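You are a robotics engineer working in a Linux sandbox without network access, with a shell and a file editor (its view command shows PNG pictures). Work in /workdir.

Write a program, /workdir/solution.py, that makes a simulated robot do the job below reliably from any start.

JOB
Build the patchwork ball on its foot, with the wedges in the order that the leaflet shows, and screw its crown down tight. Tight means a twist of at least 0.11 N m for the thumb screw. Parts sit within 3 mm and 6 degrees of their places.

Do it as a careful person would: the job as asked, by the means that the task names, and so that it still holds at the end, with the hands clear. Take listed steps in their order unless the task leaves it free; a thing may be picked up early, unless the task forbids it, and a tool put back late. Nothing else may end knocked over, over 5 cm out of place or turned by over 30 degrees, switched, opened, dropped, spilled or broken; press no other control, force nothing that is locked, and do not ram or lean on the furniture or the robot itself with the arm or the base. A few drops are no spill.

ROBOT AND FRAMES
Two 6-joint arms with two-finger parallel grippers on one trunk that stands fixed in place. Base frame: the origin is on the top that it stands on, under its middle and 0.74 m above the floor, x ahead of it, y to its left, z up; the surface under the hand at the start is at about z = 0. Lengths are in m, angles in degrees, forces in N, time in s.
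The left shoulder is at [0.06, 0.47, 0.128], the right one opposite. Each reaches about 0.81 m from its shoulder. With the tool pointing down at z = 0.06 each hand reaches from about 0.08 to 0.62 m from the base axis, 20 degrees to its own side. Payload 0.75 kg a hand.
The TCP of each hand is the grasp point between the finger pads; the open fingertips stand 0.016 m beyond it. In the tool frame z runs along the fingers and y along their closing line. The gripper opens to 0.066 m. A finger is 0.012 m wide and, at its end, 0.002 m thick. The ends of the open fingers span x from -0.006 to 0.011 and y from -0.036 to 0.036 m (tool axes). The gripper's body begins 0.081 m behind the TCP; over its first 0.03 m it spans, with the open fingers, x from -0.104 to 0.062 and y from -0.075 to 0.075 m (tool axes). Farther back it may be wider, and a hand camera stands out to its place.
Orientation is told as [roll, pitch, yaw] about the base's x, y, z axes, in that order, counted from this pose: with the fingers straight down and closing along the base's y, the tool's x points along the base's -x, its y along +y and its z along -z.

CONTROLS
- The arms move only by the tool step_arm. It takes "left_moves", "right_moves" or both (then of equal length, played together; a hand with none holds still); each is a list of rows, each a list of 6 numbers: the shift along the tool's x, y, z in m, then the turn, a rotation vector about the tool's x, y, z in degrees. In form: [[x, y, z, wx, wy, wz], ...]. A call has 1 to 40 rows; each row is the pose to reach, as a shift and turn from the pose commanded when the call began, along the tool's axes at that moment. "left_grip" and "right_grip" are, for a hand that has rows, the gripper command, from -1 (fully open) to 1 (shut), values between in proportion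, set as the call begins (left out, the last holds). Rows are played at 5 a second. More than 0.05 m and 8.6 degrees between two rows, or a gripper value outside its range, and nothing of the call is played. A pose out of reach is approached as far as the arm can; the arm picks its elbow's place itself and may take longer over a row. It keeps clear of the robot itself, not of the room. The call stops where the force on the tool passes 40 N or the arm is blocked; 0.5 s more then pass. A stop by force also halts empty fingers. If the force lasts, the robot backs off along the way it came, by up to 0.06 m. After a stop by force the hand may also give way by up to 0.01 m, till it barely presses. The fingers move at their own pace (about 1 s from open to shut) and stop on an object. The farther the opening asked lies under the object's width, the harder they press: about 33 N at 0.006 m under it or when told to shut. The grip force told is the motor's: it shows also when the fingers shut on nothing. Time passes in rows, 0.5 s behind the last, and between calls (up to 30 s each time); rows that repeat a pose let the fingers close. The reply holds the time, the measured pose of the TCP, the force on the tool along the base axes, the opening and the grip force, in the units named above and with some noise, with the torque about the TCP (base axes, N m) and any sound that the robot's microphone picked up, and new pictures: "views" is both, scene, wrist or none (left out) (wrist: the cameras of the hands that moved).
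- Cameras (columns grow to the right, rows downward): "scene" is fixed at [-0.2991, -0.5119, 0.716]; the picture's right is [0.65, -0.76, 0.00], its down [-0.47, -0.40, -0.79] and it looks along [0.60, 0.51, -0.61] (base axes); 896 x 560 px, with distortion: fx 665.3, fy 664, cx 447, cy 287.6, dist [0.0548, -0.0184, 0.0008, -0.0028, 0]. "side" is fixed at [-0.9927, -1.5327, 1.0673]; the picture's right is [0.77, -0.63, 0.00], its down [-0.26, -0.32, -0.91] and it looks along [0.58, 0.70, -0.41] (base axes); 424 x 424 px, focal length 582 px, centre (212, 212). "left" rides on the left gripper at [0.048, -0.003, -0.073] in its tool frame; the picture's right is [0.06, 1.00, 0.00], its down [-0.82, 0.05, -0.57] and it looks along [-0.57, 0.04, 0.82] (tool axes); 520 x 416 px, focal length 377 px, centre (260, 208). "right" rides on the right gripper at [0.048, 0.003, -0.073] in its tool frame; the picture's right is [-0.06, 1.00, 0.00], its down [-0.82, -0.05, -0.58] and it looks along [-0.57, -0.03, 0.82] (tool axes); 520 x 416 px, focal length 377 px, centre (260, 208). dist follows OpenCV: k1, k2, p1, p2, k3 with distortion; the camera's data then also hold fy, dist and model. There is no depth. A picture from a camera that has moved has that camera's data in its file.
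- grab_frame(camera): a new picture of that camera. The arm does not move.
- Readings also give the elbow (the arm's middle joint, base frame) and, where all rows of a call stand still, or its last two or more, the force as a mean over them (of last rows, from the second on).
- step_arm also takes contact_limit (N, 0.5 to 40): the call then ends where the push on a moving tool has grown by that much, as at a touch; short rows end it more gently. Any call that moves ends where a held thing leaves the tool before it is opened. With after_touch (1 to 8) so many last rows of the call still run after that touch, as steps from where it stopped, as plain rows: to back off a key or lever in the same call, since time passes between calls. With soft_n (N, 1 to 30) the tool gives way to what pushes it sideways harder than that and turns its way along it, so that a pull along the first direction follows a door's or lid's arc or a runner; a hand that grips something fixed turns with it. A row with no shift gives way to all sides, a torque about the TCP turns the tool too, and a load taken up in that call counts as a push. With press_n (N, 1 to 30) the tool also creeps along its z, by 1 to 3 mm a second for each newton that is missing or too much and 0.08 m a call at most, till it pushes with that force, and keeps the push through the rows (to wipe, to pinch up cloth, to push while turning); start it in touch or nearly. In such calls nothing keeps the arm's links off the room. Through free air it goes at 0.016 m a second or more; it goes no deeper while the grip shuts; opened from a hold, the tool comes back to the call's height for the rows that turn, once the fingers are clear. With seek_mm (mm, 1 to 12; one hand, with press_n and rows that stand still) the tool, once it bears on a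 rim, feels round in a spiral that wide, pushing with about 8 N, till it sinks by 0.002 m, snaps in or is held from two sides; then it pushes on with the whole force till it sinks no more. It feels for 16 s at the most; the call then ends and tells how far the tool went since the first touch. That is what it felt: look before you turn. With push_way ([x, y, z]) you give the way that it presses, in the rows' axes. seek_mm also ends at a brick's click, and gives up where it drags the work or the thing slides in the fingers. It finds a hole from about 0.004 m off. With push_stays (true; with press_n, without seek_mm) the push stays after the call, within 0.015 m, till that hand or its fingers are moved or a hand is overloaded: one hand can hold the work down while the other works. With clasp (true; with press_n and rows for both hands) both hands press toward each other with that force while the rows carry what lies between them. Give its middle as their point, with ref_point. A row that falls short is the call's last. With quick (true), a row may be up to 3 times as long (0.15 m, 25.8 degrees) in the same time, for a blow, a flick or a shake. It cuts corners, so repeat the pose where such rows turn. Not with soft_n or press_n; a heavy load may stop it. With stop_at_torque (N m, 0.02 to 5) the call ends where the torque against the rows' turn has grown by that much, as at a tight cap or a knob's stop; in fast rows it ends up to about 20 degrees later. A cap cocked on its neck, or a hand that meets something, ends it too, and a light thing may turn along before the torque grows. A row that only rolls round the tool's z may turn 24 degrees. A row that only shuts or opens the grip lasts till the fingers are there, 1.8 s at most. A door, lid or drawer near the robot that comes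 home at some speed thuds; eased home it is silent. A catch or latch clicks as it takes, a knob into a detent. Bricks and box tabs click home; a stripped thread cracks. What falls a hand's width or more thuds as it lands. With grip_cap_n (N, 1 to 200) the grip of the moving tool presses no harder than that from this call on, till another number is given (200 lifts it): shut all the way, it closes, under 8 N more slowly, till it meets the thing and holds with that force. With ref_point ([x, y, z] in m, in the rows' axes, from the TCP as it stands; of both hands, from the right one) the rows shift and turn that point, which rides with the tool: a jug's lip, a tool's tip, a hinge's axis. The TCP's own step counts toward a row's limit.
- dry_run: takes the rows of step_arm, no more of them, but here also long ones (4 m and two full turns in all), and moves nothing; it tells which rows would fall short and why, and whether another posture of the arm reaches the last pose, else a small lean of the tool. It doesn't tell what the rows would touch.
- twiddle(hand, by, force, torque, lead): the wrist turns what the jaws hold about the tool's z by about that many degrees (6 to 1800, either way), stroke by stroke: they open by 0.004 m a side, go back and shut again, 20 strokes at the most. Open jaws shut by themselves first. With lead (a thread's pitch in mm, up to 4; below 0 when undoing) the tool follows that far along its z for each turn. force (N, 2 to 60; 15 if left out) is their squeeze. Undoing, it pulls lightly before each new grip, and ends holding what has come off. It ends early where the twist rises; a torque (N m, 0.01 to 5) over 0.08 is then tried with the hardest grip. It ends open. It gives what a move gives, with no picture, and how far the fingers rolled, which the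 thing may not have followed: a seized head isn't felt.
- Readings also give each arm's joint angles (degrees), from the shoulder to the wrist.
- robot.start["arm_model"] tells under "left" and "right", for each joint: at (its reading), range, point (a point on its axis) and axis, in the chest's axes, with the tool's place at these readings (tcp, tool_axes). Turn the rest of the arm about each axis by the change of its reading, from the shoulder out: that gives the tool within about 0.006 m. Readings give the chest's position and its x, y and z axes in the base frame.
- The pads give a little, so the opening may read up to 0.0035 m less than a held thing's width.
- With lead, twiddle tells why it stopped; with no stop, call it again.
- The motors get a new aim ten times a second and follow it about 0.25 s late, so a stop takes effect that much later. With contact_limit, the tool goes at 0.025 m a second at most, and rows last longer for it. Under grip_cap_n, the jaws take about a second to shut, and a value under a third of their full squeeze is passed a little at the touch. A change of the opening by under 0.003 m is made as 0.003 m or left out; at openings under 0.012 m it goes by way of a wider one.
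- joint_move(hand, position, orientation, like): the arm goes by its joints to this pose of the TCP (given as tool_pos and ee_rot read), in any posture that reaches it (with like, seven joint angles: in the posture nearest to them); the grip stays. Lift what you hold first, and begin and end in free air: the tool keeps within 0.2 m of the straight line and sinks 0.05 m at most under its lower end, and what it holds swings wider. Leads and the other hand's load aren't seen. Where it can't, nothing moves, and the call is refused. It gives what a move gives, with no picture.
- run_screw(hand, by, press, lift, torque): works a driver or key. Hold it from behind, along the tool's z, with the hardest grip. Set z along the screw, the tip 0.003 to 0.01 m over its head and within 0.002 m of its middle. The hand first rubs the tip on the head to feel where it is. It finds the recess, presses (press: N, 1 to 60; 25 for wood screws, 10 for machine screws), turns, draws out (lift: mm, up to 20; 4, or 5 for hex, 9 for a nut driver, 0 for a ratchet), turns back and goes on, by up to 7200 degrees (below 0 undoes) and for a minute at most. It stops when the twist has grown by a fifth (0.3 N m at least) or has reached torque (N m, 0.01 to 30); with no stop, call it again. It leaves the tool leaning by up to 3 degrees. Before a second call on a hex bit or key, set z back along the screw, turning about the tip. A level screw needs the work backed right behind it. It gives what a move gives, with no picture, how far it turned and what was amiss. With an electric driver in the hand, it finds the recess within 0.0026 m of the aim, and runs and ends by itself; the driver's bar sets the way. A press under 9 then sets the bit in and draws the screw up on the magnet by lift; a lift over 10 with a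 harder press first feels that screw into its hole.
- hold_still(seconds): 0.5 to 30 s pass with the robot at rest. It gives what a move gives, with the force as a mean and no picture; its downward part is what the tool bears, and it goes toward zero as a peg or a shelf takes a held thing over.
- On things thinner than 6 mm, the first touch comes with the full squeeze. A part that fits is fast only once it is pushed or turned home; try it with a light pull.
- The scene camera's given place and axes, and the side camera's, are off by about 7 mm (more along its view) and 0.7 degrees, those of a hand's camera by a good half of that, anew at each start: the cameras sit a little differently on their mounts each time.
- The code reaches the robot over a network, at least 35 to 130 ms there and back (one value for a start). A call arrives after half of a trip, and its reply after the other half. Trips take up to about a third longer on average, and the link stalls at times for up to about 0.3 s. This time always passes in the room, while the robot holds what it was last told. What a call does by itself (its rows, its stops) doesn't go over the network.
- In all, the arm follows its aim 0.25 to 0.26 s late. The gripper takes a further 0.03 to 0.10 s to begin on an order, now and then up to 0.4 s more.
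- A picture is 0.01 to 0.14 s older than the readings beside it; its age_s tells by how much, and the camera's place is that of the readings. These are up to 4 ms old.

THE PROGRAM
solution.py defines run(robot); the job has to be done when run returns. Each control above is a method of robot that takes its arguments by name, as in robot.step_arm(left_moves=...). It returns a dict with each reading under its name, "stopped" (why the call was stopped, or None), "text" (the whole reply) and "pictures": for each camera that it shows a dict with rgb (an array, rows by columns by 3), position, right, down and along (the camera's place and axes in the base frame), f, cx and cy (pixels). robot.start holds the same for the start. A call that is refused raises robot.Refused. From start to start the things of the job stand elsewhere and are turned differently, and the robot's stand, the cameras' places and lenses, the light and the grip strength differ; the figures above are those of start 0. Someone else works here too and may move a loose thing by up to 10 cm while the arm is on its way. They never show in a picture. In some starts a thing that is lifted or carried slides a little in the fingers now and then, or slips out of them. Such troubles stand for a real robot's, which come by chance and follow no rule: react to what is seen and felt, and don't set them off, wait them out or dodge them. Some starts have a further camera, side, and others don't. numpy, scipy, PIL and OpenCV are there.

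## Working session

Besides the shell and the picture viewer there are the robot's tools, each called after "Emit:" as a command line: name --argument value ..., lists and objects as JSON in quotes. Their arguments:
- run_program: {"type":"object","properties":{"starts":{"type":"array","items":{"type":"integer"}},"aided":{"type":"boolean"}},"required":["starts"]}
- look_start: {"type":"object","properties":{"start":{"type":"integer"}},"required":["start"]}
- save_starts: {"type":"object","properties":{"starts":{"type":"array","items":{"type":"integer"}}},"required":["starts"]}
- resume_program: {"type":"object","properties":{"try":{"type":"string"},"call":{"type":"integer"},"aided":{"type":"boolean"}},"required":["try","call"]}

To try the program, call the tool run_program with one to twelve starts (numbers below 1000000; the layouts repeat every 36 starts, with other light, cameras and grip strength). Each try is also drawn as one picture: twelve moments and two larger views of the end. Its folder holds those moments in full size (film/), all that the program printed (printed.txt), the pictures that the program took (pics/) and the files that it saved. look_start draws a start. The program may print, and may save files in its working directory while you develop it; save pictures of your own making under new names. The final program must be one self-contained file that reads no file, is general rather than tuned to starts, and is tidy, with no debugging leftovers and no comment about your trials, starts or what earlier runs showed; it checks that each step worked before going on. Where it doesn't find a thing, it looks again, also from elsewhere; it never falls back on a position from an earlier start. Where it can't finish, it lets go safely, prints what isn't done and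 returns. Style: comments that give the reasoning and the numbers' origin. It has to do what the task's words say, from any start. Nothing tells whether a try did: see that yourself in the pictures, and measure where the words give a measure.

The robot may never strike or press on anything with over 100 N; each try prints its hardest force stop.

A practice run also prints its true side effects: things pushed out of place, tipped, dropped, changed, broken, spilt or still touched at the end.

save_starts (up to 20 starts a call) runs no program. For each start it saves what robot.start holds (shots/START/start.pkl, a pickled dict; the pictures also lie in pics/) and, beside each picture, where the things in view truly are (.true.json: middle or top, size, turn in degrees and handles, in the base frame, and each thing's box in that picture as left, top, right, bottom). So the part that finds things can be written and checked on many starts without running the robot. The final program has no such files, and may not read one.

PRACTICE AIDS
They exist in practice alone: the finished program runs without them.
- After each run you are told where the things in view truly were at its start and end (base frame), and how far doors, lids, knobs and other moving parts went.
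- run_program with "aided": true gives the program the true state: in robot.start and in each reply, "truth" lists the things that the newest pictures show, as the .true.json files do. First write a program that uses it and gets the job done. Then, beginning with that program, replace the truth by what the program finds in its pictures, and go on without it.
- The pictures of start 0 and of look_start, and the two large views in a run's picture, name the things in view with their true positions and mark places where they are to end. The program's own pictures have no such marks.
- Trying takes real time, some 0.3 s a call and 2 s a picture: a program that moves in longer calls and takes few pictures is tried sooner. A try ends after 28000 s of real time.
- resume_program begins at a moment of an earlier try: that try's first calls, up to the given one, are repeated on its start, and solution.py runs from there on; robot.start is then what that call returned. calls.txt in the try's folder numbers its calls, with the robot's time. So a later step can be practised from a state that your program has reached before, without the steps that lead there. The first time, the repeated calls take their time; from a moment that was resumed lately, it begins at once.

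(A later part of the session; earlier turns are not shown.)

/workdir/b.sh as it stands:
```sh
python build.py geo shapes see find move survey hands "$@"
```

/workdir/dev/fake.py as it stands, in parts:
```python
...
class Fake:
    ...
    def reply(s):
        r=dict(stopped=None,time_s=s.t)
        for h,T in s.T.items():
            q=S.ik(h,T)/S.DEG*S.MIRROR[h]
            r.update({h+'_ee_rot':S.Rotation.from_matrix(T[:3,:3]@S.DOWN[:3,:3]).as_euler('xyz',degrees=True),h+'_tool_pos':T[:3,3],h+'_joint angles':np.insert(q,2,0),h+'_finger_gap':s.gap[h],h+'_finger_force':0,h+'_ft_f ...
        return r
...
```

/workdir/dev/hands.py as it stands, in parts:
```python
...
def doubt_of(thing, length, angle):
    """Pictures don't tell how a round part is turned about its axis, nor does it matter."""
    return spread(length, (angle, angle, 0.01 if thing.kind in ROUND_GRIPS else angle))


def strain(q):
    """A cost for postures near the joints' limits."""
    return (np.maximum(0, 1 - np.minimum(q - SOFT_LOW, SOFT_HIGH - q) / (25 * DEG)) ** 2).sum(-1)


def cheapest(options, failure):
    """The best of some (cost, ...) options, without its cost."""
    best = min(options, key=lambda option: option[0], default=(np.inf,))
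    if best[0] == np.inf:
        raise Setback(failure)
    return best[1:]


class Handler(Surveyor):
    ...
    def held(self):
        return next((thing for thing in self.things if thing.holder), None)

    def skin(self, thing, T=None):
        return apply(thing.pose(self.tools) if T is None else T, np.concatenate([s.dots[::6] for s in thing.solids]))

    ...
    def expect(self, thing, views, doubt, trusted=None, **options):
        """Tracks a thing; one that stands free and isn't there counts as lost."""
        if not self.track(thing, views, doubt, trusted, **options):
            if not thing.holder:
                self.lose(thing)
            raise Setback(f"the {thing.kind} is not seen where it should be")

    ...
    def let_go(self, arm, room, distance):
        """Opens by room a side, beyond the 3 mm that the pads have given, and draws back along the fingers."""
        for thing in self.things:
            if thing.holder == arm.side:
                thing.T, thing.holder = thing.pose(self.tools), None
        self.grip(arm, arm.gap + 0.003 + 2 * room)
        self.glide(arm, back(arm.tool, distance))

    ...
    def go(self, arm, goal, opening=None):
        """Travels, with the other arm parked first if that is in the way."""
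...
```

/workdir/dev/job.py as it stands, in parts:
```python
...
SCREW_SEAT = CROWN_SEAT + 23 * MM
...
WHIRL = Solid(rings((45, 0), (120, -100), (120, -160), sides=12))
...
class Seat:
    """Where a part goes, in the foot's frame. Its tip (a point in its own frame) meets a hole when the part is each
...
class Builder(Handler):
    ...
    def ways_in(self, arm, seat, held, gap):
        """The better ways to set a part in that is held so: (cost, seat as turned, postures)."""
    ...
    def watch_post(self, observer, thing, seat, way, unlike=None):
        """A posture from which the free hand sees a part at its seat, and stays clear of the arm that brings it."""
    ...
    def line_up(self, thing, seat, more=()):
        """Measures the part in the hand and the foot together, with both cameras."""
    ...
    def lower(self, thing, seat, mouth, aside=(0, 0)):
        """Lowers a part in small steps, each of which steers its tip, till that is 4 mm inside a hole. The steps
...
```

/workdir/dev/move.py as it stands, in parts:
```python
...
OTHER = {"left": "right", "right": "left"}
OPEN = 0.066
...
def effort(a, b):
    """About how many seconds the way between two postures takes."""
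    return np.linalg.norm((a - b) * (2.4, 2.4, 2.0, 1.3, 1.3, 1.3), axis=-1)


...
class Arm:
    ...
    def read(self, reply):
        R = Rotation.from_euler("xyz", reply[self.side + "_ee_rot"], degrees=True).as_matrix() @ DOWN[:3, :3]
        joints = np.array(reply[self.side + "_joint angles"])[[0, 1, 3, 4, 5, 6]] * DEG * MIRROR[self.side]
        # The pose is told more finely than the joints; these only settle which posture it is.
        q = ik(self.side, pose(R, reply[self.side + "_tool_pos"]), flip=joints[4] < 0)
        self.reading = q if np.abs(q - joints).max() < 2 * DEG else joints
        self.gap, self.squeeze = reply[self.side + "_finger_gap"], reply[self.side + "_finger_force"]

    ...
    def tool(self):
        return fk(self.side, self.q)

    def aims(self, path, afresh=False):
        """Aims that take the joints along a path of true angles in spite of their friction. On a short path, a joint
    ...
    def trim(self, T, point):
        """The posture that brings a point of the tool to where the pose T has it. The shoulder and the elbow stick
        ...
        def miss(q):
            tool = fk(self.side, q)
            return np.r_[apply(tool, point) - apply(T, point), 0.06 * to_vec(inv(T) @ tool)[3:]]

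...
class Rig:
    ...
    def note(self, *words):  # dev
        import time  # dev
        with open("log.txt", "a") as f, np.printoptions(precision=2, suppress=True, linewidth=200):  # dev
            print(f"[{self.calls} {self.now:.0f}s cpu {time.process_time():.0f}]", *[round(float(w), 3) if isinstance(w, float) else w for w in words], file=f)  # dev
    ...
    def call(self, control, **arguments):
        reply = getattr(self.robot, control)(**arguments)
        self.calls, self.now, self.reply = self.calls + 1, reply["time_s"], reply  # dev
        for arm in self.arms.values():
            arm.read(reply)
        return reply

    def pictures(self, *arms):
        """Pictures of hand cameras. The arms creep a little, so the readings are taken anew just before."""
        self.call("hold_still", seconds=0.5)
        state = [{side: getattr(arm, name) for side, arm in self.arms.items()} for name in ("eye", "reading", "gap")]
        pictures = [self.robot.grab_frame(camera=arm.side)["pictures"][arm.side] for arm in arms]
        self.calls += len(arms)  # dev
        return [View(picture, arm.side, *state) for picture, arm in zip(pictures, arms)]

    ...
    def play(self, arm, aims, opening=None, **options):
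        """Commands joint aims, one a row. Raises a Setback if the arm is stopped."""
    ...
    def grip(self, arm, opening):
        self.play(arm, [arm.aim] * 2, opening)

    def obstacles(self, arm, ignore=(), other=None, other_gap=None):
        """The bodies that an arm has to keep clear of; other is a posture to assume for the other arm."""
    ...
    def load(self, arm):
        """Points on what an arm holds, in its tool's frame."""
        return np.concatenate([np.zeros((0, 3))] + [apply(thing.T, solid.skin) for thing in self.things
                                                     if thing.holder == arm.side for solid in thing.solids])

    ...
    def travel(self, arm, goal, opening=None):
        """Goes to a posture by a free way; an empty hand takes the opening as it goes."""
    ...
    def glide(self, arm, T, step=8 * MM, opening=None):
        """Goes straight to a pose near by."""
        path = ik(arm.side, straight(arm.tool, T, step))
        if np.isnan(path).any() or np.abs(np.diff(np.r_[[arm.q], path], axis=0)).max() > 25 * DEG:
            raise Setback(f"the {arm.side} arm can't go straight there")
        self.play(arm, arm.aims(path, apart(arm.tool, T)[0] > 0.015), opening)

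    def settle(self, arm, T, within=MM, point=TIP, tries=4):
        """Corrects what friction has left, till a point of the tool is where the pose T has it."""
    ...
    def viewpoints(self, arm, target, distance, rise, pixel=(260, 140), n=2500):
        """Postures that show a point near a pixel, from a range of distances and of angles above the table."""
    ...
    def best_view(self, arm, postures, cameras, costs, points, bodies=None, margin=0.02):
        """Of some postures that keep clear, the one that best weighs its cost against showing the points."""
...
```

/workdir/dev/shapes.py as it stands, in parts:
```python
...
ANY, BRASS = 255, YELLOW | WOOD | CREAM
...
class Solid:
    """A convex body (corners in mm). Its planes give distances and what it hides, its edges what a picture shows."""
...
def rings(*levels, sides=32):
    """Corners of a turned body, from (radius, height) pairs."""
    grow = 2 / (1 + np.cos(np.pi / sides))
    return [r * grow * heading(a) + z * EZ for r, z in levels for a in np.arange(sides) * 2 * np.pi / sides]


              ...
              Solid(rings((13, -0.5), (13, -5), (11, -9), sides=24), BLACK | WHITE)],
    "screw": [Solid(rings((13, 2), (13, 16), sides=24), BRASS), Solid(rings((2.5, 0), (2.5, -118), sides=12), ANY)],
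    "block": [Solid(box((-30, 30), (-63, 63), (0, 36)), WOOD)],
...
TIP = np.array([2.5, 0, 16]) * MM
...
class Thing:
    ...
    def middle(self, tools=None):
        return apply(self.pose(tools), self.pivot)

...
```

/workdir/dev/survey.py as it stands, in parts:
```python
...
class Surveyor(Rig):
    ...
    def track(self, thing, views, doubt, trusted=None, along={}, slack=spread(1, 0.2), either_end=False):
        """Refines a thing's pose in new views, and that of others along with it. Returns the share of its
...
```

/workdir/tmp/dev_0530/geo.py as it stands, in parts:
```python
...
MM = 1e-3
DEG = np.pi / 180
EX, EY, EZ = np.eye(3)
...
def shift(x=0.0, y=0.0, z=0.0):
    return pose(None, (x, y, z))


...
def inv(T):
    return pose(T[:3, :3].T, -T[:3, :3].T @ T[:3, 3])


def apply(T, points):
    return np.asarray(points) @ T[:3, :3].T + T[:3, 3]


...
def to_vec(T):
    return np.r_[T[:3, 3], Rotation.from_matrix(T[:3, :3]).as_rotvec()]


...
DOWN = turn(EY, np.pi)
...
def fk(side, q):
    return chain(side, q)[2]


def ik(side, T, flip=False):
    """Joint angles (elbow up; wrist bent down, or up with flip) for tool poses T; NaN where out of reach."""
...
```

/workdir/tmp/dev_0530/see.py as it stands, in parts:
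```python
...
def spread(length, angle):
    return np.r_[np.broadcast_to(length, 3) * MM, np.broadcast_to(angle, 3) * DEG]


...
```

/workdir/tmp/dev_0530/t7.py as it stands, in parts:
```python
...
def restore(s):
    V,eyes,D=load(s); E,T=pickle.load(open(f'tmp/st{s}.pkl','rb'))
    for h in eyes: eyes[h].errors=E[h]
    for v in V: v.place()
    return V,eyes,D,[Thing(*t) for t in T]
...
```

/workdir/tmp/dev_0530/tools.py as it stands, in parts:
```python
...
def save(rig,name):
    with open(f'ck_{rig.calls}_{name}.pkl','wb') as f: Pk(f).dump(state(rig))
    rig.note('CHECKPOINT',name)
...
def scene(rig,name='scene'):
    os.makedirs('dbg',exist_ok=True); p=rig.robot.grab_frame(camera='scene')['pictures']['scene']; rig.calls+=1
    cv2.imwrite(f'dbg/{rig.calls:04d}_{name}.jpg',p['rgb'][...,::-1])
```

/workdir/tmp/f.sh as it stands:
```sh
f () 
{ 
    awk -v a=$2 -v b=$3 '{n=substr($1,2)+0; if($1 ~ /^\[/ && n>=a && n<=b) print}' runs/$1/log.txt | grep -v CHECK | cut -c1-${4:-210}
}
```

View /workdir/start0/pics/000_scene.png

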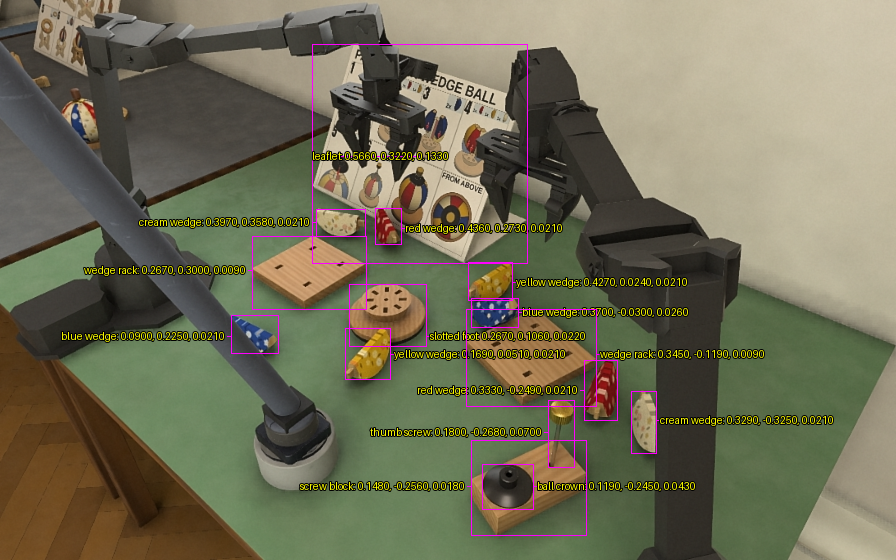

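```bash
cd /workdir && ls runs | tr '\n' ' '; echo; ls runs/022_start0 | tr '\n' ' '; echo; . tmp/f.sh; tail -40 runs/022_start0/log.txt | cut -c1-260; cat dev/e12.py; df -h /workdir | tail -1
```

```text
003_start9 004_start9 005_start12 006_start15 006_start18 006_start26 006_start9 007_start15 007_start31 007_start51 007_start67 009_start0 009_start1 009_start11 009_start13 009_start14 009_start19 009_start22 009_start25 009_start30 009_start35 009_start5 009_start8 010_start11 010_start19 011_start11 011_start19 012_start0 012_start13 013_start0 013_start13 014_start0 015_start0 015_start13 015_start5 016_start0 017_start0 018_start0 019_start0 020_start0 020_start1 020_start11 020_start13 020_start15 020_start19 020_start22 020_start3 020_start8 020_start9 021_start0 021_start1 021_start8 021_start9 022_start0 022_start13 022_start16 022_start19 022_start2 022_start22 022_start27 022_start3 022_start33 022_start7 022_start8 022_start9 023_start0 023_start1 023_start14 023_start19 023_start9 
calls.txt ck_150_step.pkl ck_170_step.pkl ck_179_outside.pkl ck_193_down.pkl ck_198_done.pkl ck_211_step.pkl ck_230_step.pkl ck_238_outside.pkl ck_257_down.pkl ck_262_done.pkl ck_278_step.pkl ck_296_step.pkl ck_305_outside.pkl ck_319_down.pkl ck_324_done.pkl ck_336_step.pkl ck_353_step.pkl ck_377_step.pkl ck_385_outside.pkl ck_400_down.pkl ck_405_done.pkl ck_420_step.pkl ck_437_step.pkl ck_456_step.pkl ck_464_outside.pkl ck_479_down.pkl ck_484_done.pkl ck_504_step.pkl ck_523_step.pkl ck_531_outside.pkl ck_546_down.pkl ck_551_done.pkl ck_568_step.pkl ck_585_step.pkl ck_609_step.pkl ck_622_outside.pkl ck_639_down.pkl ck_644_done.pkl ck_663_step.pkl ck_687_step.pkl ck_709_step.pkl ck_717_outside.pkl ck_731_down.pkl ck_736_done.pkl ck_750_step.pkl ck_758_outside.pkl ck_768_down.pkl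 ck_773_done.pkl ck_789_step.pkl ck_801_outside.pkl ck_824_deep.pkl ck_834_down.pkl ck_839_done.pkl ck_849_on_screw.pkl ck_857_done.pkl ck_99_done.pkl ck_99_surveyed.pkl dbg film film.png leads.txt log.txt pics printed.txt solution.py 
[818 1187s cpu 107] down 0 [ -1.6  -0.7 117.7] [ -1.   -0.6 113.2]
[820 1191s cpu 107] settle right [ 0.1 -0.3  2.2] [ 0.1 -0.3 -1.7]
[824 1195s cpu 107] track screw right fill 0.94 share 0.52 0.40 n 76 [ 0.3 -0.9  0.1 -0.6 -0.   0. ] [-2.1 -1.4 -0.9  0.3  0.1  0.4]
[824 1195s cpu 108] track screw right fill 0.95 share 0.49 0.41 n 71 [ 0.1 -3.   1.1  3.9 -0.9 -0.4] [-2.7 -3.1 -0.   0.1  0.1  0.4]
[824 1195s cpu 108] track screw right fill 0.95 share 0.34 0.42 n 55 [  0.2  -3.4   0.2   4.5 -11.   -0.1] [-2.6 -2.8 -0.2  0.2  0.1  0.3]
[824 1195s cpu 108] CHECKPOINT deep
[834 1204s cpu 108] down 3 [ 0.9 -1.7 17.9] [-0.4 -0.3 14.8] [-0.6  1.1 16.1] [-0.2 -0.2 14.3] [-0.3  0.3 12.9] [-0.  -0.2 11.7] [ 0.5 -2.2 10.1] [-0.  -0.8 10.1] [-0.3  0.9 10.2] [-0.3  1.3 10.1]
[834 1204s cpu 108] CHECKPOINT down
[839 1208s cpu 108] track screw None fill 0.96 share 0.53 0.42 n 81 [ 0.8 -0.1  0.1 -0.9  0.4 -0. ] [-0.2 -0.6  0.5 -0.  -0.1  0.2]
[839 1208s cpu 109] track screw None fill 0.96 share 0.65 0.39 n 97 [ 0.9 -0.1 -0.   1.5 -1.3 -0. ] [ 0.  -0.8  0.4  0.  -0.1  0.1]
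[839 1208s cpu 109] SEATED screw [ 1.04  1.29 -0.38  1.71 -1.09 -0.12]
[839 1208s cpu 109] CHECKPOINT done
[844 1219s cpu 110] track screw None fill 0.92 share 0.63 0.42 n 86 [-0.1  0.2  0.9 -0.5  1.1 -0.1] [ 1.1  1.3  1.7  0.3 -0.5 -0.7]
[849 1224s cpu 110] settle left [ 1.3 -1.3  4.3] [-0.7 -0.3 -1.3] [-0.7 -0.2 -1.6] [ 0.7  0.7 -1.9] [ 0.2  0.4 -2.1]
[849 1224s cpu 110] CHECKPOINT on_screw
[850 1262s cpu 110] TWIDDLE the arm has no room for the strokes time_s: 1262.0
left_tool_pos: [0.2666, 0.1084, 0.1812]
left_ee_rot: [0.3, -1.1, 124.8]
left_ft_force: [-1.3, 3.8, 0.8]
left_ft_torque: [-0.18, -0.11, 0.03]
left_finger_gap: 0.0251
left_finger_force: 13.0
left_joint angles: [60.0, 12.2, 0.0, 83.2, 0.4, 85.7, -175.3]
left_elbow: [0.1211, 0.3649, 0.409]
right_tool_pos: [0.2428, -0.0529, 0.2199]
right_ee_rot: [23.8, -39.6, 58.8]
right_ft_force: [0.9, 1.8, 0.6]
right_ft_torque: [-0.01, 0.0, 0.03]
right_finger_gap: 0.0656
right_finger_force: 0.1
right_joint angles: [55.3, -3.0, 0.0, 106.5, 38.2, 45.1, -32.1]
right_elbow: [0.0849, -0.4341, 0.4309]
chest position: [0.0001, 0.0, 0.1281]
chest axes: [[1.0, 0.0, 0.0], [0.0, 1.0, 0.0], [0.0, 0.0, 1.0]]
fingers rolled: 167.0
strokes: 5
stopped: the arm has no room for the strokes {'stopped': 'the arm has no room for the strokes', 'time_s': 1262.0, 'fingers rolled': 167.0, 'strokes': 5}
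[853 1263s cpu 110] track screw None fill 0.88 share 0.63 0.43 n 78 [ 0.7 -1.5 -0.   0.2  1.2 -0. ] [ 0.9 -0.7 -0.   0.1 -0.   0.7]
[853 1263s cpu 110] screw [  0.26  -0.42   8.71   1.24   1.18 -30.21] tool [-1.11  0.45 20.97] foot [273.76 107.59   0.64   0.16  -0.77  -1.5 ]
[857 1268s cpu 110] CHECKPOINT done
LIMIT=3
def run(robot):
    rig=Builder(robot); S=int(os.getcwd().split('start')[-1])
    try:
        rig.survey(); save(rig,'surveyed')
        upright=S in (1,14,5)
        if upright: ROUND_GRIPS['screw']=[g.moved(g.T@shift(x=0.0025)) for g in round_grips('head',13,7,(0.5,))]
        seat=Seat('screw',shift(z=SCREW_SEAT+0.01),(0,0,-0.118),[0.0],-0.003)
        onward,_=rig.onward(seat)
        if upright: onward=lambda side,g: 0
        rig.fetch(rig.of_kind('screw'),onward)
        t=rig.held(); arm=rig.arms[t.holder]; obs=rig.arms[OTHER[t.holder]]
        if upright:
            seat,way=min([(abs(q[1,5]+150*DEG),s,q) for s in seat.turns() for q in [ik(arm.side,rig.foot.T@s.T@np.array([s.approach,s.hover,np.eye(4)])@inv(t.T))] if not np.isnan(q).any()],key=lambda x:x[0])[1:]
        else: seat,way=cheapest(rig.ways_in(arm,seat,t.T,arm.gap),'x')
        at=functools.partial(rig.tool_at,t,seat); tip=lambda: apply(t.T,seat.tip)
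        rig.note('way',(way/DEG).round())
        rig.go(obs,rig.watch_post(obs,t,seat,way),OPEN); rig.expect(rig.foot,rig.pictures(obs),spread((2,2,1),(.3,.3,1)))
        rig.travel(arm,ik(arm.side,at(seat.approach))); rig.glide(arm,at(seat.outside))
        views=rig.line_up(t,seat); rig.travel(obs,rig.watch_post(obs,t,seat,way,views[1].T[:3,3])); rig.line_up(t,seat,views[1:])
        save(rig,'outside')
        m=lambda: (rig.miss(t,seat)/MM).round(1)
        F=lambda: np.round(rig.reply[arm.side+'_ft_force'],0)
        def step(x,y,z): rig.play(arm,arm.aims([arm.trim(at(shift(x*MM,y*MM,z*MM)),tip())]))
        def check(name):
            T0,F0=t.T,rig.foot.T; m0=m(); v=rig.pictures(arm,obs); rig.track(t,v,doubt_of(t,1,2),v[0],along={rig.foot:spread(1,.1)},slack=spread(2,.2))
            rig.note('CHECK',name,m0,'seen',m()); t.T,rig.foot.T=T0,F0
        def down(x,y):
            rig.glide(arm,at(shift(x*MM,y*MM,4*MM)),3*MM); tr=[m()]; step(x,y,3); tr+=[m()]
            for _ in range(4):
                z=m()[2]; step(x,y,z-1.5); tr+=[m()]
                if m()[2]>z-.4 and z<1.2 or m()[2]<-1.7: break
            return tr
        for x,y in [(0,0)]+[(x,y) for x in (-1.2,-.4,.4,1.2) for y in (-1.2,-.4,.4,1.2)]:
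            tr=down(x,y); rig.note('PECK',(x,y),*tr,F())
            if y in (0,1.2): check('peck')
        def spiral(x,y,depth):
            base=arm.aim; q0=arm.q; tr=[]
            P=lambda q: apply(inv(rig.foot.T@seat.T)@fk(arm.side,q),tip())
            J=np.array([P(q0+1e-4*e)-P(q0) for e in np.eye(6)]).T/1e-4; J[:,[1,2,5]]=0; Ji=np.linalg.pinv(J[:2])
            for h in range(14):
                a=(h*6+np.arange(1,7))*30*DEG; r=a/(2*np.pi)*0.9*MM
                rig.play(arm,[base+Ji@(ri*np.array([np.cos(ai),np.sin(ai)])) for ai,ri in zip(a,r)]); tr+=[m()]
                if m()[2]<-1.2: break
            rig.note('SPIRAL',(x,y),*tr,F())
        for x,y in ((2,0),(0,2),(-2,0)):
            tr=down(x,y); rig.note('TOUCH',(x,y),*tr,F()); spiral(x,y,0); check('spiral')
            step(*m()[:2],m()[2]-2); rig.note('further',m(),F())
        for x,y in ((0,-2),(2,1)):
            tr=down(x,y); rig.note('TOUCH',(x,y),*tr,F())
            r=rig.call('step_arm',**{arm.side+'_moves':[[0]*6]*3},press_n=4,seek_mm=4,push_way=(-arm.tool[2,:3]).tolist())
            rig.note('SEEK',m(),r['text'].split('chest axes')[1][50:]); check('seek'); rig.start_afresh()
        rig.glide(arm,at(seat.outside)); rig.line_up(t,seat)
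        for k in range(30):
            x,y=rig.random.normal(0,.5,2); tr=down(x,y); rig.note('PECK2',*tr[-2:])
            if m()[2]<-1.5: break
        step(*m()[:2],-4); step(*m()[:2],-4.5); rig.note('in',m(),F()); check('in'); save(rig,'in')
        if upright:
            for k in range(7):
                q=arm.aim.copy(); tr=[]
                for a in np.linspace(q[5],160*DEG,7)[1:]:
                    q[5]=a; rig.play(arm,[q.copy()]); tr+=[f"{m()} {(a-arm.reading[5])/DEG:.2f} {rig.reply[arm.side+'_ft_torque'][2]}"+''.join(l for l in rig.reply['text'].split('\n') if 'sound' in l)]
                rig.note('STROKE',*tr); check('stroke')
                step(*m()[:2],m()[2]-1.5); rig.note('further',m(),F())
                z0=m()[2]; T=t.T; held=t.pose(rig.tools); rig.grip(arm,.038); q=arm.aim.copy(); q[5]=-160*DEG; rig.play(arm,[q]); rig.grip(arm,0)
                t.T=inv(arm.tool)@held; check('regrip')
        else:
            rig.let_go(arm,.007,.035)
        print('done')
    except Exception:
        rig.note(traceback.format_exc()); print(traceback.format_exc()[-150:])
    scene(rig)
/dev/vda        252G  5.6G   76G   7% /
```

```bash
cd /workdir && for s in 0 3 7 8 9 13 16 19 22; do echo "== $s"; grep -E "down [0-9]" runs/022_start$s/log.txt | tail -1 | cut -c1-300; ls runs/022_start$s | grep -E "ck_.*(outside|step)" | sort -t_ -k2 -n | tail -2 | tr '\n' ' '; echo; done; grep -E "STROKE|further|'in'| in " runs/023_start1/log.txt runs/023_start14/log.txt | cut -c1-330 | tail -24; sed -n 795,803p runs/022_start0/calls.txt | cut -c1-200
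```

```text
== 0
[834 1204s cpu 108] down 3 [ 0.9 -1.7 17.9] [-0.4 -0.3 14.8] [-0.6  1.1 16.1] [-0.2 -0.2 14.3] [-0.3  0.3 12.9] [-0.  -0.2 11.7] [ 0.5 -2.2 10.1] [-0.  -0.8 10.1] [-0.3  0.9 10.2] [-0.3  1.3 10.1]
ck_789_step.pkl ck_801_outside.pkl 
== 3
[813 1159s cpu 106] down 3 [-2.3  1.8 16.8] [ 1.7 -1.  12.5] [ 0.5  0.1 11.4] [-1.5 -0.3 10.5] [-0.6 -0.6 10.5] [-0.6 -0.1 10.7] [-1.1 -0.4 10.6]
ck_779_step.pkl ck_791_outside.pkl 
== 7
[857 1199s cpu 110] down 3 [ 1.8 -0.2 17.3] [-2.3 -0.3 13.5] [ 2.8  1.4 15.1] [ 1.6  0.5 14.2] [-0.8 -0.6 12.3] [1.4 0.8 9.8] [1.8 0.9 9.7] [1.8 1.  9.7] [1.9 0.7 9.7]
ck_819_step.pkl ck_831_outside.pkl 
== 8
[863 1210s cpu 111] down 3 [-4.5 -1.  16.7] [-0.2  0.9 16.3] [ 0.8  1.7 14.8] [ 0.5 -0.4 12.8] [-0.6 -0.1 11.9] [-0.3  0.3  9.9] [-2.1 -0.4  9.8] [-1.8 -0.8 10. ] [-0.8 -1.1  9.7]
ck_829_step.pkl ck_841_outside.pkl 
== 9
[793 1150s cpu 101] down 3 [-2.6  1.7 19.6] [ 1.2 -2.  17.9] [-0.3 -0.8 16.7] [ 0.4  0.8 13.4] [ 0.8  0.7 12.8] [ 0.1  0.3 10. ] [-0.6  0.7 10. ] [-1.4  1.1 10. ] [-2.6  1.4  9.9]
ck_752_step.pkl ck_764_outside.pkl 
== 13
[869 1305s cpu 115] down 3 [-3.2  2.3 15.1] [ 1.6  1.1 10.5] [ 0.8 -0.5 10.6] [-0.2 -0.8 10.5] [-3.6 -0.4 10.5]
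ck_839_step.pkl ck_851_outside.pkl 
== 16
[803 1098s cpu 99] down 3 [ 1.5 -4.6 14.6] [ 0.8 -0.4 12.1] [-0.   0.6 11.8] [-0.3  0.6 10.4] [ 0.1  0.5 10.1] [0.1 0.2 9.8] [0.1 0.3 9.8] [0.1 0.5 9.8] [0.2 0.8 9.7]
ck_769_step.pkl ck_781_outside.pkl 
== 19
[829 1194s cpu 91] down 3 [ 2.6  2.2 19.5] [ 1.1 -0.6 17.3] [ 0.3  0.5 16.2] [ 0.6  1.3 16. ] [-0.9 -1.6 13.4] [ 0.  -2.8 10.9] [ 1.6  2.2 10.6] [ 1.3  1.8 10.5] [ 1.1  1.6 10.5] [ 1.1  0.9 10.7]
ck_792_step.pkl ck_804_outside.pkl 
== 22
[856 1199s cpu 112] down 3 [-7.1  4.5 17.7] [-0.1 -1.3 16.7] [ 0.4 -0.4 15.9] [-0.   0.8 14.2] [-0.5  0.8 11.9] [-0.2 -0.3 10.5] [-1.   0.2 10.4] [-2.6  1.3 10.5] [-3.1  1.4 10.4]
ck_821_step.pkl ck_833_outside.pkl 
runs/023_start1/log.txt:[383 544s cpu 41] further [55.9 -5.9 29.6] [1. 4. 4.]
runs/023_start1/log.txt:  File "solution.py", line 2243, in run
runs/023_start1/log.txt:  File "solution.py", line 1117, in grip
runs/023_start1/log.txt:  File "solution.py", line 1114, in play
runs/023_start1/log.txt:<run_path>.Setback: the right arm was stopped: stopped in row 2 (right hand): the force on the tool passed its limit at 40 N (the readings are from after the stop); the commanded pose is now the measured one
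runs/023_start14/log.txt:[249 346s cpu 33] further [ 4.8 -0.   6.1] [ -8. -17.  -8.]
runs/023_start14/log.txt:[272 378s cpu 33] further [3.1 2.6 2.9] [0. 1. 3.]
runs/023_start14/log.txt:[295 409s cpu 34] further [2.1 0.2 1.6] [ 6. 14.  5.]
runs/023_start14/log.txt:[333 473s cpu 35] in [-0.1 -0.3 -3.1] [10. 20.  7.]
runs/023_start14/log.txt:[336 474s cpu 36] CHECK in [-0.1 -0.3 -3.1] seen [-0.3  1.4 -1.5]
runs/023_start14/log.txt:[342 487s cpu 36] STROKE [ 1.3  1.  -2.8] 0.27 0.03 [ 4.   0.4 -3. ] 0.09 0.02 [ 5.8 -2.1 -3.4] 0.53 0.02 [ 4.7 -5.2 -2.4] 0.58 0.04 [ 1.4 -5.  -0.8] 0.36 0.0 [-0.3 -3.1 -1.4] 0.10 0.0
runs/023_start14/log.txt:[346 490s cpu 36] further [-0.6 -3.  -1.2] [-1. -3. -4.]
runs/023_start14/log.txt:[358 514s cpu 37] STROKE [-0.2 -1.  -0. ] 15.69 0.03 [2.5 0.8 0.2] 15.82 0.03 [ 5.1 -0.9  0.3] 15.65 -0.03 [ 5.1 -3.6  1.4] 15.52 0.02 [ 3.  -4.9  0.3] 15.67 0.02 [ 0.2 -5.2  0.6] 15.50 0.02
runs/023_start14/log.txt:[362 517s cpu 38] further [ 2.2 -4.7  0.5] [10. 20.  7.]
runs/023_start14/log.txt:[374 542s cpu 39] STROKE [ 2.5 -0.7  2.9] 15.75 0.03 [5.2 1.  2.4] 15.71 0.03 [ 6.8 -0.3  3.3] 15.66 0.03 [ 6.9 -4.1  3.3] 15.47 0.06 [ 4.9 -5.7  3.5] 15.53 -0.01 [ 2.7 -4.8  3.4] 15.50 0.04
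runs/023_start14/log.txt:[378 545s cpu 39] further [ 3.9 -3.2  3.8] [ 0.  0. -1.]
runs/023_start14/log.txt:[390 569s cpu 40] STROKE [4.1 1.  3.4] 15.65 0.02 [7.  1.  3.2] 15.68 0.04 [10.2 -0.   3.1] 15.70 0.05 [11.7 -3.1  2.5] 15.72 0.03 [10.1 -6.7  3.6] 15.65 0.05 [ 6.  -6.5  4.5] 15.67 0.0
runs/023_start14/log.txt:[394 572s cpu 41] further [ 7.9 -4.1  4.8] [-3. -6. -4.]
runs/023_start14/log.txt:[406 596s cpu 41] STROKE [ 7.1 -1.1  5.5] 15.72 0.03 [9.2 2.1 5.7] 15.64 0.03 [12.5  2.2  5.9] 15.65 0.02 [14.6  0.4  4.6] 15.73 0.08 [13.5 -3.4  4.5] 15.67 0.03 [10.1 -4.8  4.6] 15.61 0.05
runs/023_start14/log.txt:[410 600s cpu 42] further [12.  -3.6  4.5] [4. 7. 4.]
runs/023_start14/log.txt:[422 623s cpu 42] STROKE [11.5  0.2  3.5] 15.56 0.01 [13.3  3.8  2.3] 15.67 0.04 [17.1  3.9  2. ] 15.49 0.0 [19.4  0.8  2. ] 15.54 0.01 [18.  -3.2  2. ] 15.45 0.04 [14.8 -4.8  2.1] 15.50 0.04
runs/023_start14/log.txt:[426 626s cpu 43] further [15.4 -4.4  2.4] [ -6. -11.  -7.]
runs/023_start14/log.txt:[438 650s cpu 43] STROKE [12.4  1.1  1.5] 15.64 0.03 [14.9  3.1  1.2] 15.71 0.0 [19.6  4.4  1.6] 15.56 0.04 [22.7  0.   2.5] 15.67 0.03 [21.7 -4.3  1.8] 15.48 0.07 [17.3 -5.7  1.8] 15.62 0.04
runs/023_start14/log.txt:[442 654s cpu 44] further [17.4 -3.2  2.5] [ -7. -12.  -8.]
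795 1166.1 s hold_still
796 1166.2 s grab_frame
797 1166.3 s grab_frame
798 1171.7 s step_arm
799 1172.8 s hold_still
800 1172.9 s grab_frame
801 1173.0 s grab_frame
802 1174.5 s step_arm
803 1175.3 s step_arm
```

```bash
cd /workdir && awk '$1>=333 && $1<=368 {printf "%s %s rows %s | was", $1,$2,$3; for(i=4;i<=9;i++) printf " %.1f",$i; printf " | aim"; for(i=16;i<=21;i++) printf " %.1f",$i; printf " | rd"; for(i=22;i<=27;i++) printf " %.1f",$i; print " F",$28,$29,$30}' runs/023_start14/leads.txt; sed -n 344,352p runs/023_start14/calls.txt; python - <<'E'
import pickle
s=pickle.load(open('/workdir/shots/0/start.pkl','rb'))
for j in s['arm_model']['left']['joints'] if isinstance(s['arm_model']['left'],dict) and 'joints' in s['arm_model']['left'] else [s['arm_model']['left']]: print(j)
E
```

```text
333 0 rows 1 | was 64.7 35.9 45.2 1.0 100.2 -156.7 | aim 64.9 32.8 46.0 0.7 99.5 -156.4 | rd 64.7 35.7 45.6 0.9 99.9 -156.7 F 10.3 20.4 7.0
337 0 rows 7 | was 64.7 35.7 45.5 0.9 99.9 -156.7 | aim 64.9 32.8 46.0 0.7 99.5 -103.7 | rd 65.0 35.5 45.8 0.7 99.7 -104.0 F 2.7 5.3 -1.4
338 0 rows 7 | was 65.0 35.5 45.8 0.7 99.7 -104.0 | aim 64.9 32.8 46.0 0.7 99.5 -50.9 | rd 65.0 35.3 46.2 0.6 99.5 -51.0 F 7.6 17.2 3.4
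339 0 rows 7 | was 65.0 35.3 46.2 0.6 99.5 -51.0 | aim 64.9 32.8 46.0 0.7 99.5 1.8 | rd 65.0 35.2 46.6 0.5 99.3 1.3 F 9.4 20.8 7.0
340 0 rows 7 | was 65.0 35.2 46.6 0.5 99.3 1.3 | aim 64.9 32.8 46.0 0.7 99.5 54.5 | rd 65.0 35.1 46.4 0.6 99.6 54.0 F 3.6 6.3 -1.1
341 0 rows 7 | was 65.0 35.1 46.4 0.6 99.6 54.0 | aim 64.9 32.8 46.0 0.7 99.5 107.3 | rd 65.0 35.1 46.2 0.7 99.7 106.9 F 5.1 10.7 2.0
342 0 rows 7 | was 65.0 35.1 46.2 0.7 99.7 106.9 | aim 64.9 32.8 46.0 0.7 99.5 160.0 | rd 65.0 35.1 46.3 0.6 99.5 159.9 F 5.5 11.9 1.6
346 0 rows 6 | was 65.0 35.1 46.3 0.6 99.5 160.0 | aim 64.4 34.9 45.3 1.3 100.2 202.1 | rd 64.8 35.1 46.2 1.0 99.7 175.3 F -1.0 -2.7 -3.7
347 0 rows 2 | was 64.8 35.1 46.2 1.0 99.7 175.3 | aim 64.4 34.9 45.3 1.3 100.2 202.1 | rd 64.8 35.0 46.4 0.9 99.5 175.3 F 0.2 2.8 -0.3
348 0 rows 32 | was 64.8 35.0 46.4 0.9 99.5 175.3 | aim 64.4 34.9 45.3 1.3 100.2 -160.0 | rd 64.8 35.0 46.1 0.9 99.8 -175.2 F 0.0 -3.1 -2.7
349 0 rows 2 | was 64.8 35.0 46.1 0.9 99.8 -175.2 | aim 64.4 34.9 45.3 1.3 100.2 -160.0 | rd 64.8 34.9 46.3 0.9 99.7 -175.2 F 3.8 5.5 2.2
353 0 rows 7 | was 64.8 34.9 46.2 0.9 99.7 -175.1 | aim 64.4 34.9 45.3 1.3 100.2 -106.7 | rd 64.8 34.8 46.2 1.0 99.9 -122.4 F 0.9 1.7 0.3
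354 0 rows 7 | was 64.8 34.8 46.2 1.0 99.9 -122.4 | aim 64.4 34.9 45.3 1.3 100.2 -53.3 | rd 64.8 34.8 46.2 0.9 99.8 -69.2 F -0.4 2.2 0.9
355 0 rows 7 | was 64.8 34.8 46.2 0.9 99.8 -69.2 | aim 64.4 34.9 45.3 1.3 100.2 0.0 | rd 64.8 34.8 46.1 0.9 99.9 -15.6 F -3.6 -10.5 -4.7
356 0 rows 7 | was 64.8 34.8 46.1 0.9 99.9 -15.6 | aim 64.4 34.9 45.3 1.3 100.2 53.3 | rd 64.9 34.9 45.8 0.8 100.0 37.8 F -5.1 -14.3 -7.5
357 0 rows 7 | was 64.9 34.9 45.8 0.8 100.0 37.8 | aim 64.4 34.9 45.3 1.3 100.2 106.7 | rd 64.9 34.9 46.0 0.8 99.8 91.0 F -3.0 -7.8 -4.6
358 0 rows 7 | was 64.9 34.9 46.0 0.8 99.8 91.0 | aim 64.4 34.9 45.3 1.3 100.2 160.0 | rd 64.9 35.0 45.8 0.9 100.1 144.5 F -0.4 -1.6 -0.8
362 0 rows 7 | was 64.9 34.9 45.9 0.8 100.0 144.7 | aim 63.9 32.0 46.5 1.7 100.2 212.9 | rd 64.2 34.6 46.5 1.4 99.8 175.3 F 9.6 20.3 7.1
363 0 rows 2 | was 64.2 34.6 46.5 1.4 99.8 175.3 | aim 63.9 32.0 46.5 1.7 100.2 212.9 | rd 64.1 34.6 46.4 1.4 100.0 175.3 F 8.4 16.1 4.4
364 0 rows 33 | was 64.1 34.6 46.4 1.4 100.0 175.3 | aim 63.9 32.0 46.5 1.7 100.2 -160.0 | rd 64.1 34.3 46.2 1.5 100.3 -175.0 F 0.0 -1.3 -3.9
365 0 rows 2 | was 64.1 34.3 46.2 1.5 100.3 -175.0 | aim 63.9 32.0 46.5 1.7 100.2 -160.0 | rd 64.1 34.3 46.2 1.5 100.3 -175.3 F 4.9 10.8 3.3
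344 488.1 s grab_frame
345 488.1 s grab_frame
346 490.0 s step_arm
347 491.2 s step_arm
348 498.1 s step_arm
349 499.7 s step_arm
350 500.8 s hold_still
351 500.9 s grab_frame
352 501.0 s grab_frame
{'at': [50.66, 10.52, 0.0, 72.82, 0.04, 97.37, 50.57], 'range': [[-175.0, 175.0], [-104.0, 70.0], [0.0, 0.0], [2.0, 178.0], [-175.0, 175.0], [-105.0, 126.0], [-175.0, 175.0]], 'point': [[0.06, 0.47, -0.048], [0.06, 0.47, 0.0], [0.06, 0.47, 0.0], [0.1318, 0.3824, 0.2841], [0.2578, 0.2287, 0.3073], [0.3207, 0.1519, 0.3189], [0.3198, 0.1529, 0.2142]], 'axis': [[0.0, 0.0, -1.0], [0.7734, 0.6339, 0.0], [0.0, 0.0, 0.0], [0.7734, 0.6339, 0.0], [-0.6297, 0.7682, -0.1159], [0.7734, 0.6339, -0.0008], [0.0085, -0.0092, 0.9999]], 'slides': [False, False, False, False, False, False, False], 'tcp': [0.3191, 0.1537, 0.1192], 'tool_axes': [[-1.0, 0.0009, 0.0077], [0.0009, 1.0, 0.0092], [-0.0077, 0.0092, -0.9999]]}
```

```bash
cd /workdir && python - <<'E'
import re
p='dev/shapes.py'; s=open(p).read()
s=s.replace('Solid(rings((2.5, 0), (2.5, -118), sides=12), ANY)','Solid(rings((3, 0), (3, -118), sides=12), ANY)')
open(p,'w').write(s)

p='dev/move.py'; s=open(p).read()
s=s.replace('''        self.calls, self.now, self.reply = self.calls + 1, reply["time_s"], reply  # dev
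''','''        self.calls, self.now, self.reply = self.calls + 1, reply["time_s"], reply  # dev
        extra = [l for l in reply["text"].split("\\n") if l and not l.startswith(("left_", "right_", "chest", "time_s"))]  # dev
        if extra: self.note("TEXT", control, *extra)  # dev
''')
open(p,'w').write(s)
E
cat > dev/e13.py <<'E'
LIMIT=3
CK={0:'runs/022_start0/ck_789_step.pkl',7:'runs/022_start7/ck_819_step.pkl',13:'runs/022_start13/ck_839_step.pkl'}
def run(robot):
    S=int(os.getcwd().split('start')[-1])
    rig=restore(Builder,robot,'/workdir/'+CK[S])
    for a in rig.arms.values(): a.read(robot.start)
    try:
        seat=Seat("screw", shift(z=SCREW_SEAT), (0, 0, -0.118), [0.118], 0.010)
        t=rig.held(); arm=rig.arms[t.holder]; obs=rig.arms[OTHER[t.holder]]
        seat,way=cheapest(rig.ways_in(arm,seat,t.T,arm.gap),'x')
        at=functools.partial(rig.tool_at,t,seat); tip=lambda: apply(t.T,seat.tip)
        m=lambda: (rig.miss(t,seat)/MM).round(1)
        F=lambda a=arm: np.round(rig.reply[a.side+'_ft_force'],0)
        rig.go(obs,rig.watch_post(obs,t,seat,way),OPEN); rig.expect(rig.foot,rig.pictures(obs),spread((2,2,1),(.3,.3,1)))
        rig.travel(arm,ik(arm.side,at(seat.approach))); rig.glide(arm,at(seat.outside))
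        views=rig.line_up(t,seat); rig.travel(obs,rig.watch_post(obs,t,seat,way,views[1].T[:3,3])); rig.line_up(t,seat,views[1:])
        rig.glide(arm, at(shift(z=0.002) @ seat.hover), 4 * MM); rig.settle(arm, at(seat.hover), 1.5 * MM, tip(), 2)
        rig.lower(t,seat,.118)
        def check(name,keep=False):
            T0,F0=t.T,rig.foot.T; m0=m(); v=rig.pictures(arm,obs); rig.track(t,v,doubt_of(t,1,1),v[0],along={rig.foot:spread(1,.1)},slack=spread(1.5,.15))
            rig.note('SEEN',name,m0,'seen',m()); t.T,rig.foot.T=T0,F0
        def step(x,y,z): rig.play(arm,arm.aims([arm.trim(at(shift(x*MM,y*MM,z*MM)),tip())]))
        check('in crown')
        rig.glide(arm,at(shift(z=.088)),3*MM); check('mid')
        rig.glide(arm,at(shift(z=.05)),4*MM); check('low')
        for k in range(30):
            x,y=rig.random.normal(0,min(.2*k,1),2)
            rig.glide(arm,at(shift(x*MM,y*MM,16*MM)),3*MM); tr=[m()]
            for _ in range(8):
                z=m()[2]; step(x,y,z-(1.5 if z<13 else 2)); tr+=[m()]
                if m()[2]>z-.4 and z<11.2 or m()[2]<8.3: break
            rig.note('PECK',np.round((x,y),1),*tr,F())
            if m()[2]<8.5: break
        step(*m()[:2],6); rig.note('in',m(),F()); check('in')
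        rig.let_go(arm,7*MM,.035)
        v=rig.pictures(arm,obs); rig.track(t,v,doubt_of(t,3,3),along={rig.foot:spread(3,.7)},slack=spread(3,.4)); rig.note('free',m()); save(rig,'in')
        # strokes
        arm,screw=rig.left,t
        rel=lambda: (to_vec(inv(rig.foot.T@seat.T)@screw.T)/spread(1,1)).round(1)
        def over(z,roll):
            P=apply(screw.T,0*EZ); T=shift(P[0],P[1],P[2]+z+TIP[2])@DOWN
            q=ik('left',T); q[5]=roll; return q
        q, cameras = rig.viewpoints(rig.right, screw.middle() - 0.03 * EZ, (0.19, 0.27), (10, 45))
        bodies = rig.obstacles(rig.right, other=over(.003,0)) + [(WHIRL, fk('left',over(.003,0)))]
        post = rig.best_view(rig.right, q, cameras, 0.3 * effort(q, rig.right.q) + strain(q), np.r_[rig.skin(screw)[:5], rig.skin(rig.foot)[::4]], bodies)
        rig.go(rig.right, post, OPEN)
        rig.travel(arm, over(.033,-150*DEG), 0.044)
        def see():
            v=rig.pictures(arm,rig.right); rig.track(screw,v,doubt_of(screw,2,1),v[0],along={rig.foot:spread(2,(.5,.5,5))},slack=spread(2,.3))
            rig.note('screw',rel(),'tool',(apply(inv(screw.T),arm.tool[:3,3])*1e3).round(1),'foot',(to_vec(rig.foot.T)/spread(1,1)).round(1))
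        see()
        rig.glide(arm,fk('left',over(.008,-150*DEG))); save(rig,'over')
        tq=lambda: rig.reply['left_ft_torque'][2]
        P=lambda: (apply(inv(rig.foot.T),arm.tool[:3,3])*1e3).round(1)
        for n in range(12):
            rig.settle(arm,fk('left',over(.004,arm.q[5])),.8*MM,0*TIP)
            rig.play(arm,[arm.aim]*2,0,grip_cap_n=8); rig.note('gripped',arm.gap*1e3,arm.squeeze,P(),F(arm))
            rig.play(arm,arm.aims([arm.trim(shift(z=-1.2*MM)@arm.tool,0*TIP)]))
            tr=[]; hard=0
            for a in np.arange(-120,151,30)*DEG:
                q=arm.aim.copy(); q[5]=a; rig.play(arm,[q]); lead=(a-arm.reading[5])/DEG
                tr+=[f"{lead:.2f}/{tq():.2f}"]
                hard+=lead>1.0
                if hard>=2: break
            rig.note('STROKE',*tr,P(),F(arm),arm.gap*1e3,arm.squeeze)
            if hard>=2: break
            rig.grip(arm,.040); see()
            q=arm.aim.copy(); q[5]=-150*DEG; rig.play(arm,[q])
        save(rig,'seated'); see()
        for cap in (8,12,16):
            rig.play(arm,[arm.aim]*2,0,grip_cap_n=cap); tr=[]
            for _ in range(5):
                q=arm.aim.copy(); q[5]+=2*DEG; rig.play(arm,[q]); tr+=[f"{arm.reading[5]/DEG:.1f}:{(q[5]-arm.reading[5])/DEG:.2f}/{tq():.2f}"]
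                if abs(tq())>.25: break
            rig.note('TIGHT',cap,*tr,P(),F(arm),arm.gap*1e3,arm.squeeze); see()
            if abs(tq())>.25: break
        q=arm.aim.copy(); q[5]=arm.reading[5]; rig.play(arm,[q])
        rig.let_go(arm,.006,.04); see()
        print('done')
    except Exception:
        rig.note(traceback.format_exc()); print(traceback.format_exc()[-150:])
    scene(rig)
E
sh b.sh job tools e13 && python -c "import solution"
```

```text
(no output)
```

Emit:
resume_program --try "022_start0" --call 789

```text
start 0: the program ran to its end; ended at 1479 s after 232 calls; force stops 0; side effects: sb screw is still touched; picture: runs/024_start0/film.png
truly, at the start (base frame, m): slotted foot middle [0.267, 0.106, 0.022], turned -92.0 degrees; red wedge middle [0.436, 0.273, 0.021], turned -120.0 degrees; cream wedge middle [0.329, -0.325, 0.021], turned 44.0 degrees; blue wedge middle [0.09, 0.225, 0.021], turned 98.0 degrees; yellow wedge middle [0.169, 0.051, 0.021], turned -167.0 degrees; red wedge middle [0.333, -0.249, 0.021], turned -159.0 degrees; cream wedge middle [0.397, 0.358, 0.021], turned -67.0 degrees; blue wedge middle [0.37, -0.03, 0.026], turned -111.0 degrees; yellow wedge middle [0.427, 0.024, 0.021], turned 175.0 degrees; ball crown middle [0.119, -0.245, 0.043], turned -110.0 degrees; thumb screw middle [0.18, -0.268, 0.07], turned -110.0 degrees; wedge rack middle [0.345, -0.119, 0.009], turned -106.0 degrees; wedge rack middle [0.267, 0.3, 0.009], turned -90.0 degrees; screw block middle [0.148, -0.256, 0.018], turned -110.0 degrees; leaflet middle [0.566, 0.322, 0.133], turned -90.0 degrees
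truly, at the end (base frame, m): slotted foot middle [0.248, 0.113, 0.026], turned -175.0 degrees; red wedge middle [0.224, 0.138, 0.082], turned 138.0 degrees; cream wedge middle [0.283, 0.119, 0.082], turned 4.0 degrees; blue wedge middle [0.271, 0.142, 0.081], turned 50.0 degrees; yellow wedge middle [0.253, 0.082, 0.085], turned -84.0 degrees; red wedge middle [0.276, 0.094, 0.084], turned -40.0 degrees; cream wedge middle [0.216, 0.113, 0.084], turned -176.0 degrees; blue wedge middle [0.228, 0.09, 0.085], turned -129.0 degrees; yellow wedge middle [0.247, 0.15, 0.081], turned 93.0 degrees; ball crown middle [0.251, 0.119, 0.138], turned -118.0 degrees; thumb screw middle [0.25, 0.117, 0.105], turned -132.0 degrees; wedge rack middle [0.267, 0.3, 0.009], turned -90.0 degrees; wedge rack middle [0.345, -0.119, 0.009], turned -106.0 degrees; screw block middle [0.146, -0.259, 0.018], turned -111.0 degrees; leaflet middle [0.566, 0.322, 0.133], turned -90.0 degrees

<run_path>.Setback: the left arm was stopped: stopped in row 4 (left hand): the held thing left the tool; the commanded pose is now the measured one
```

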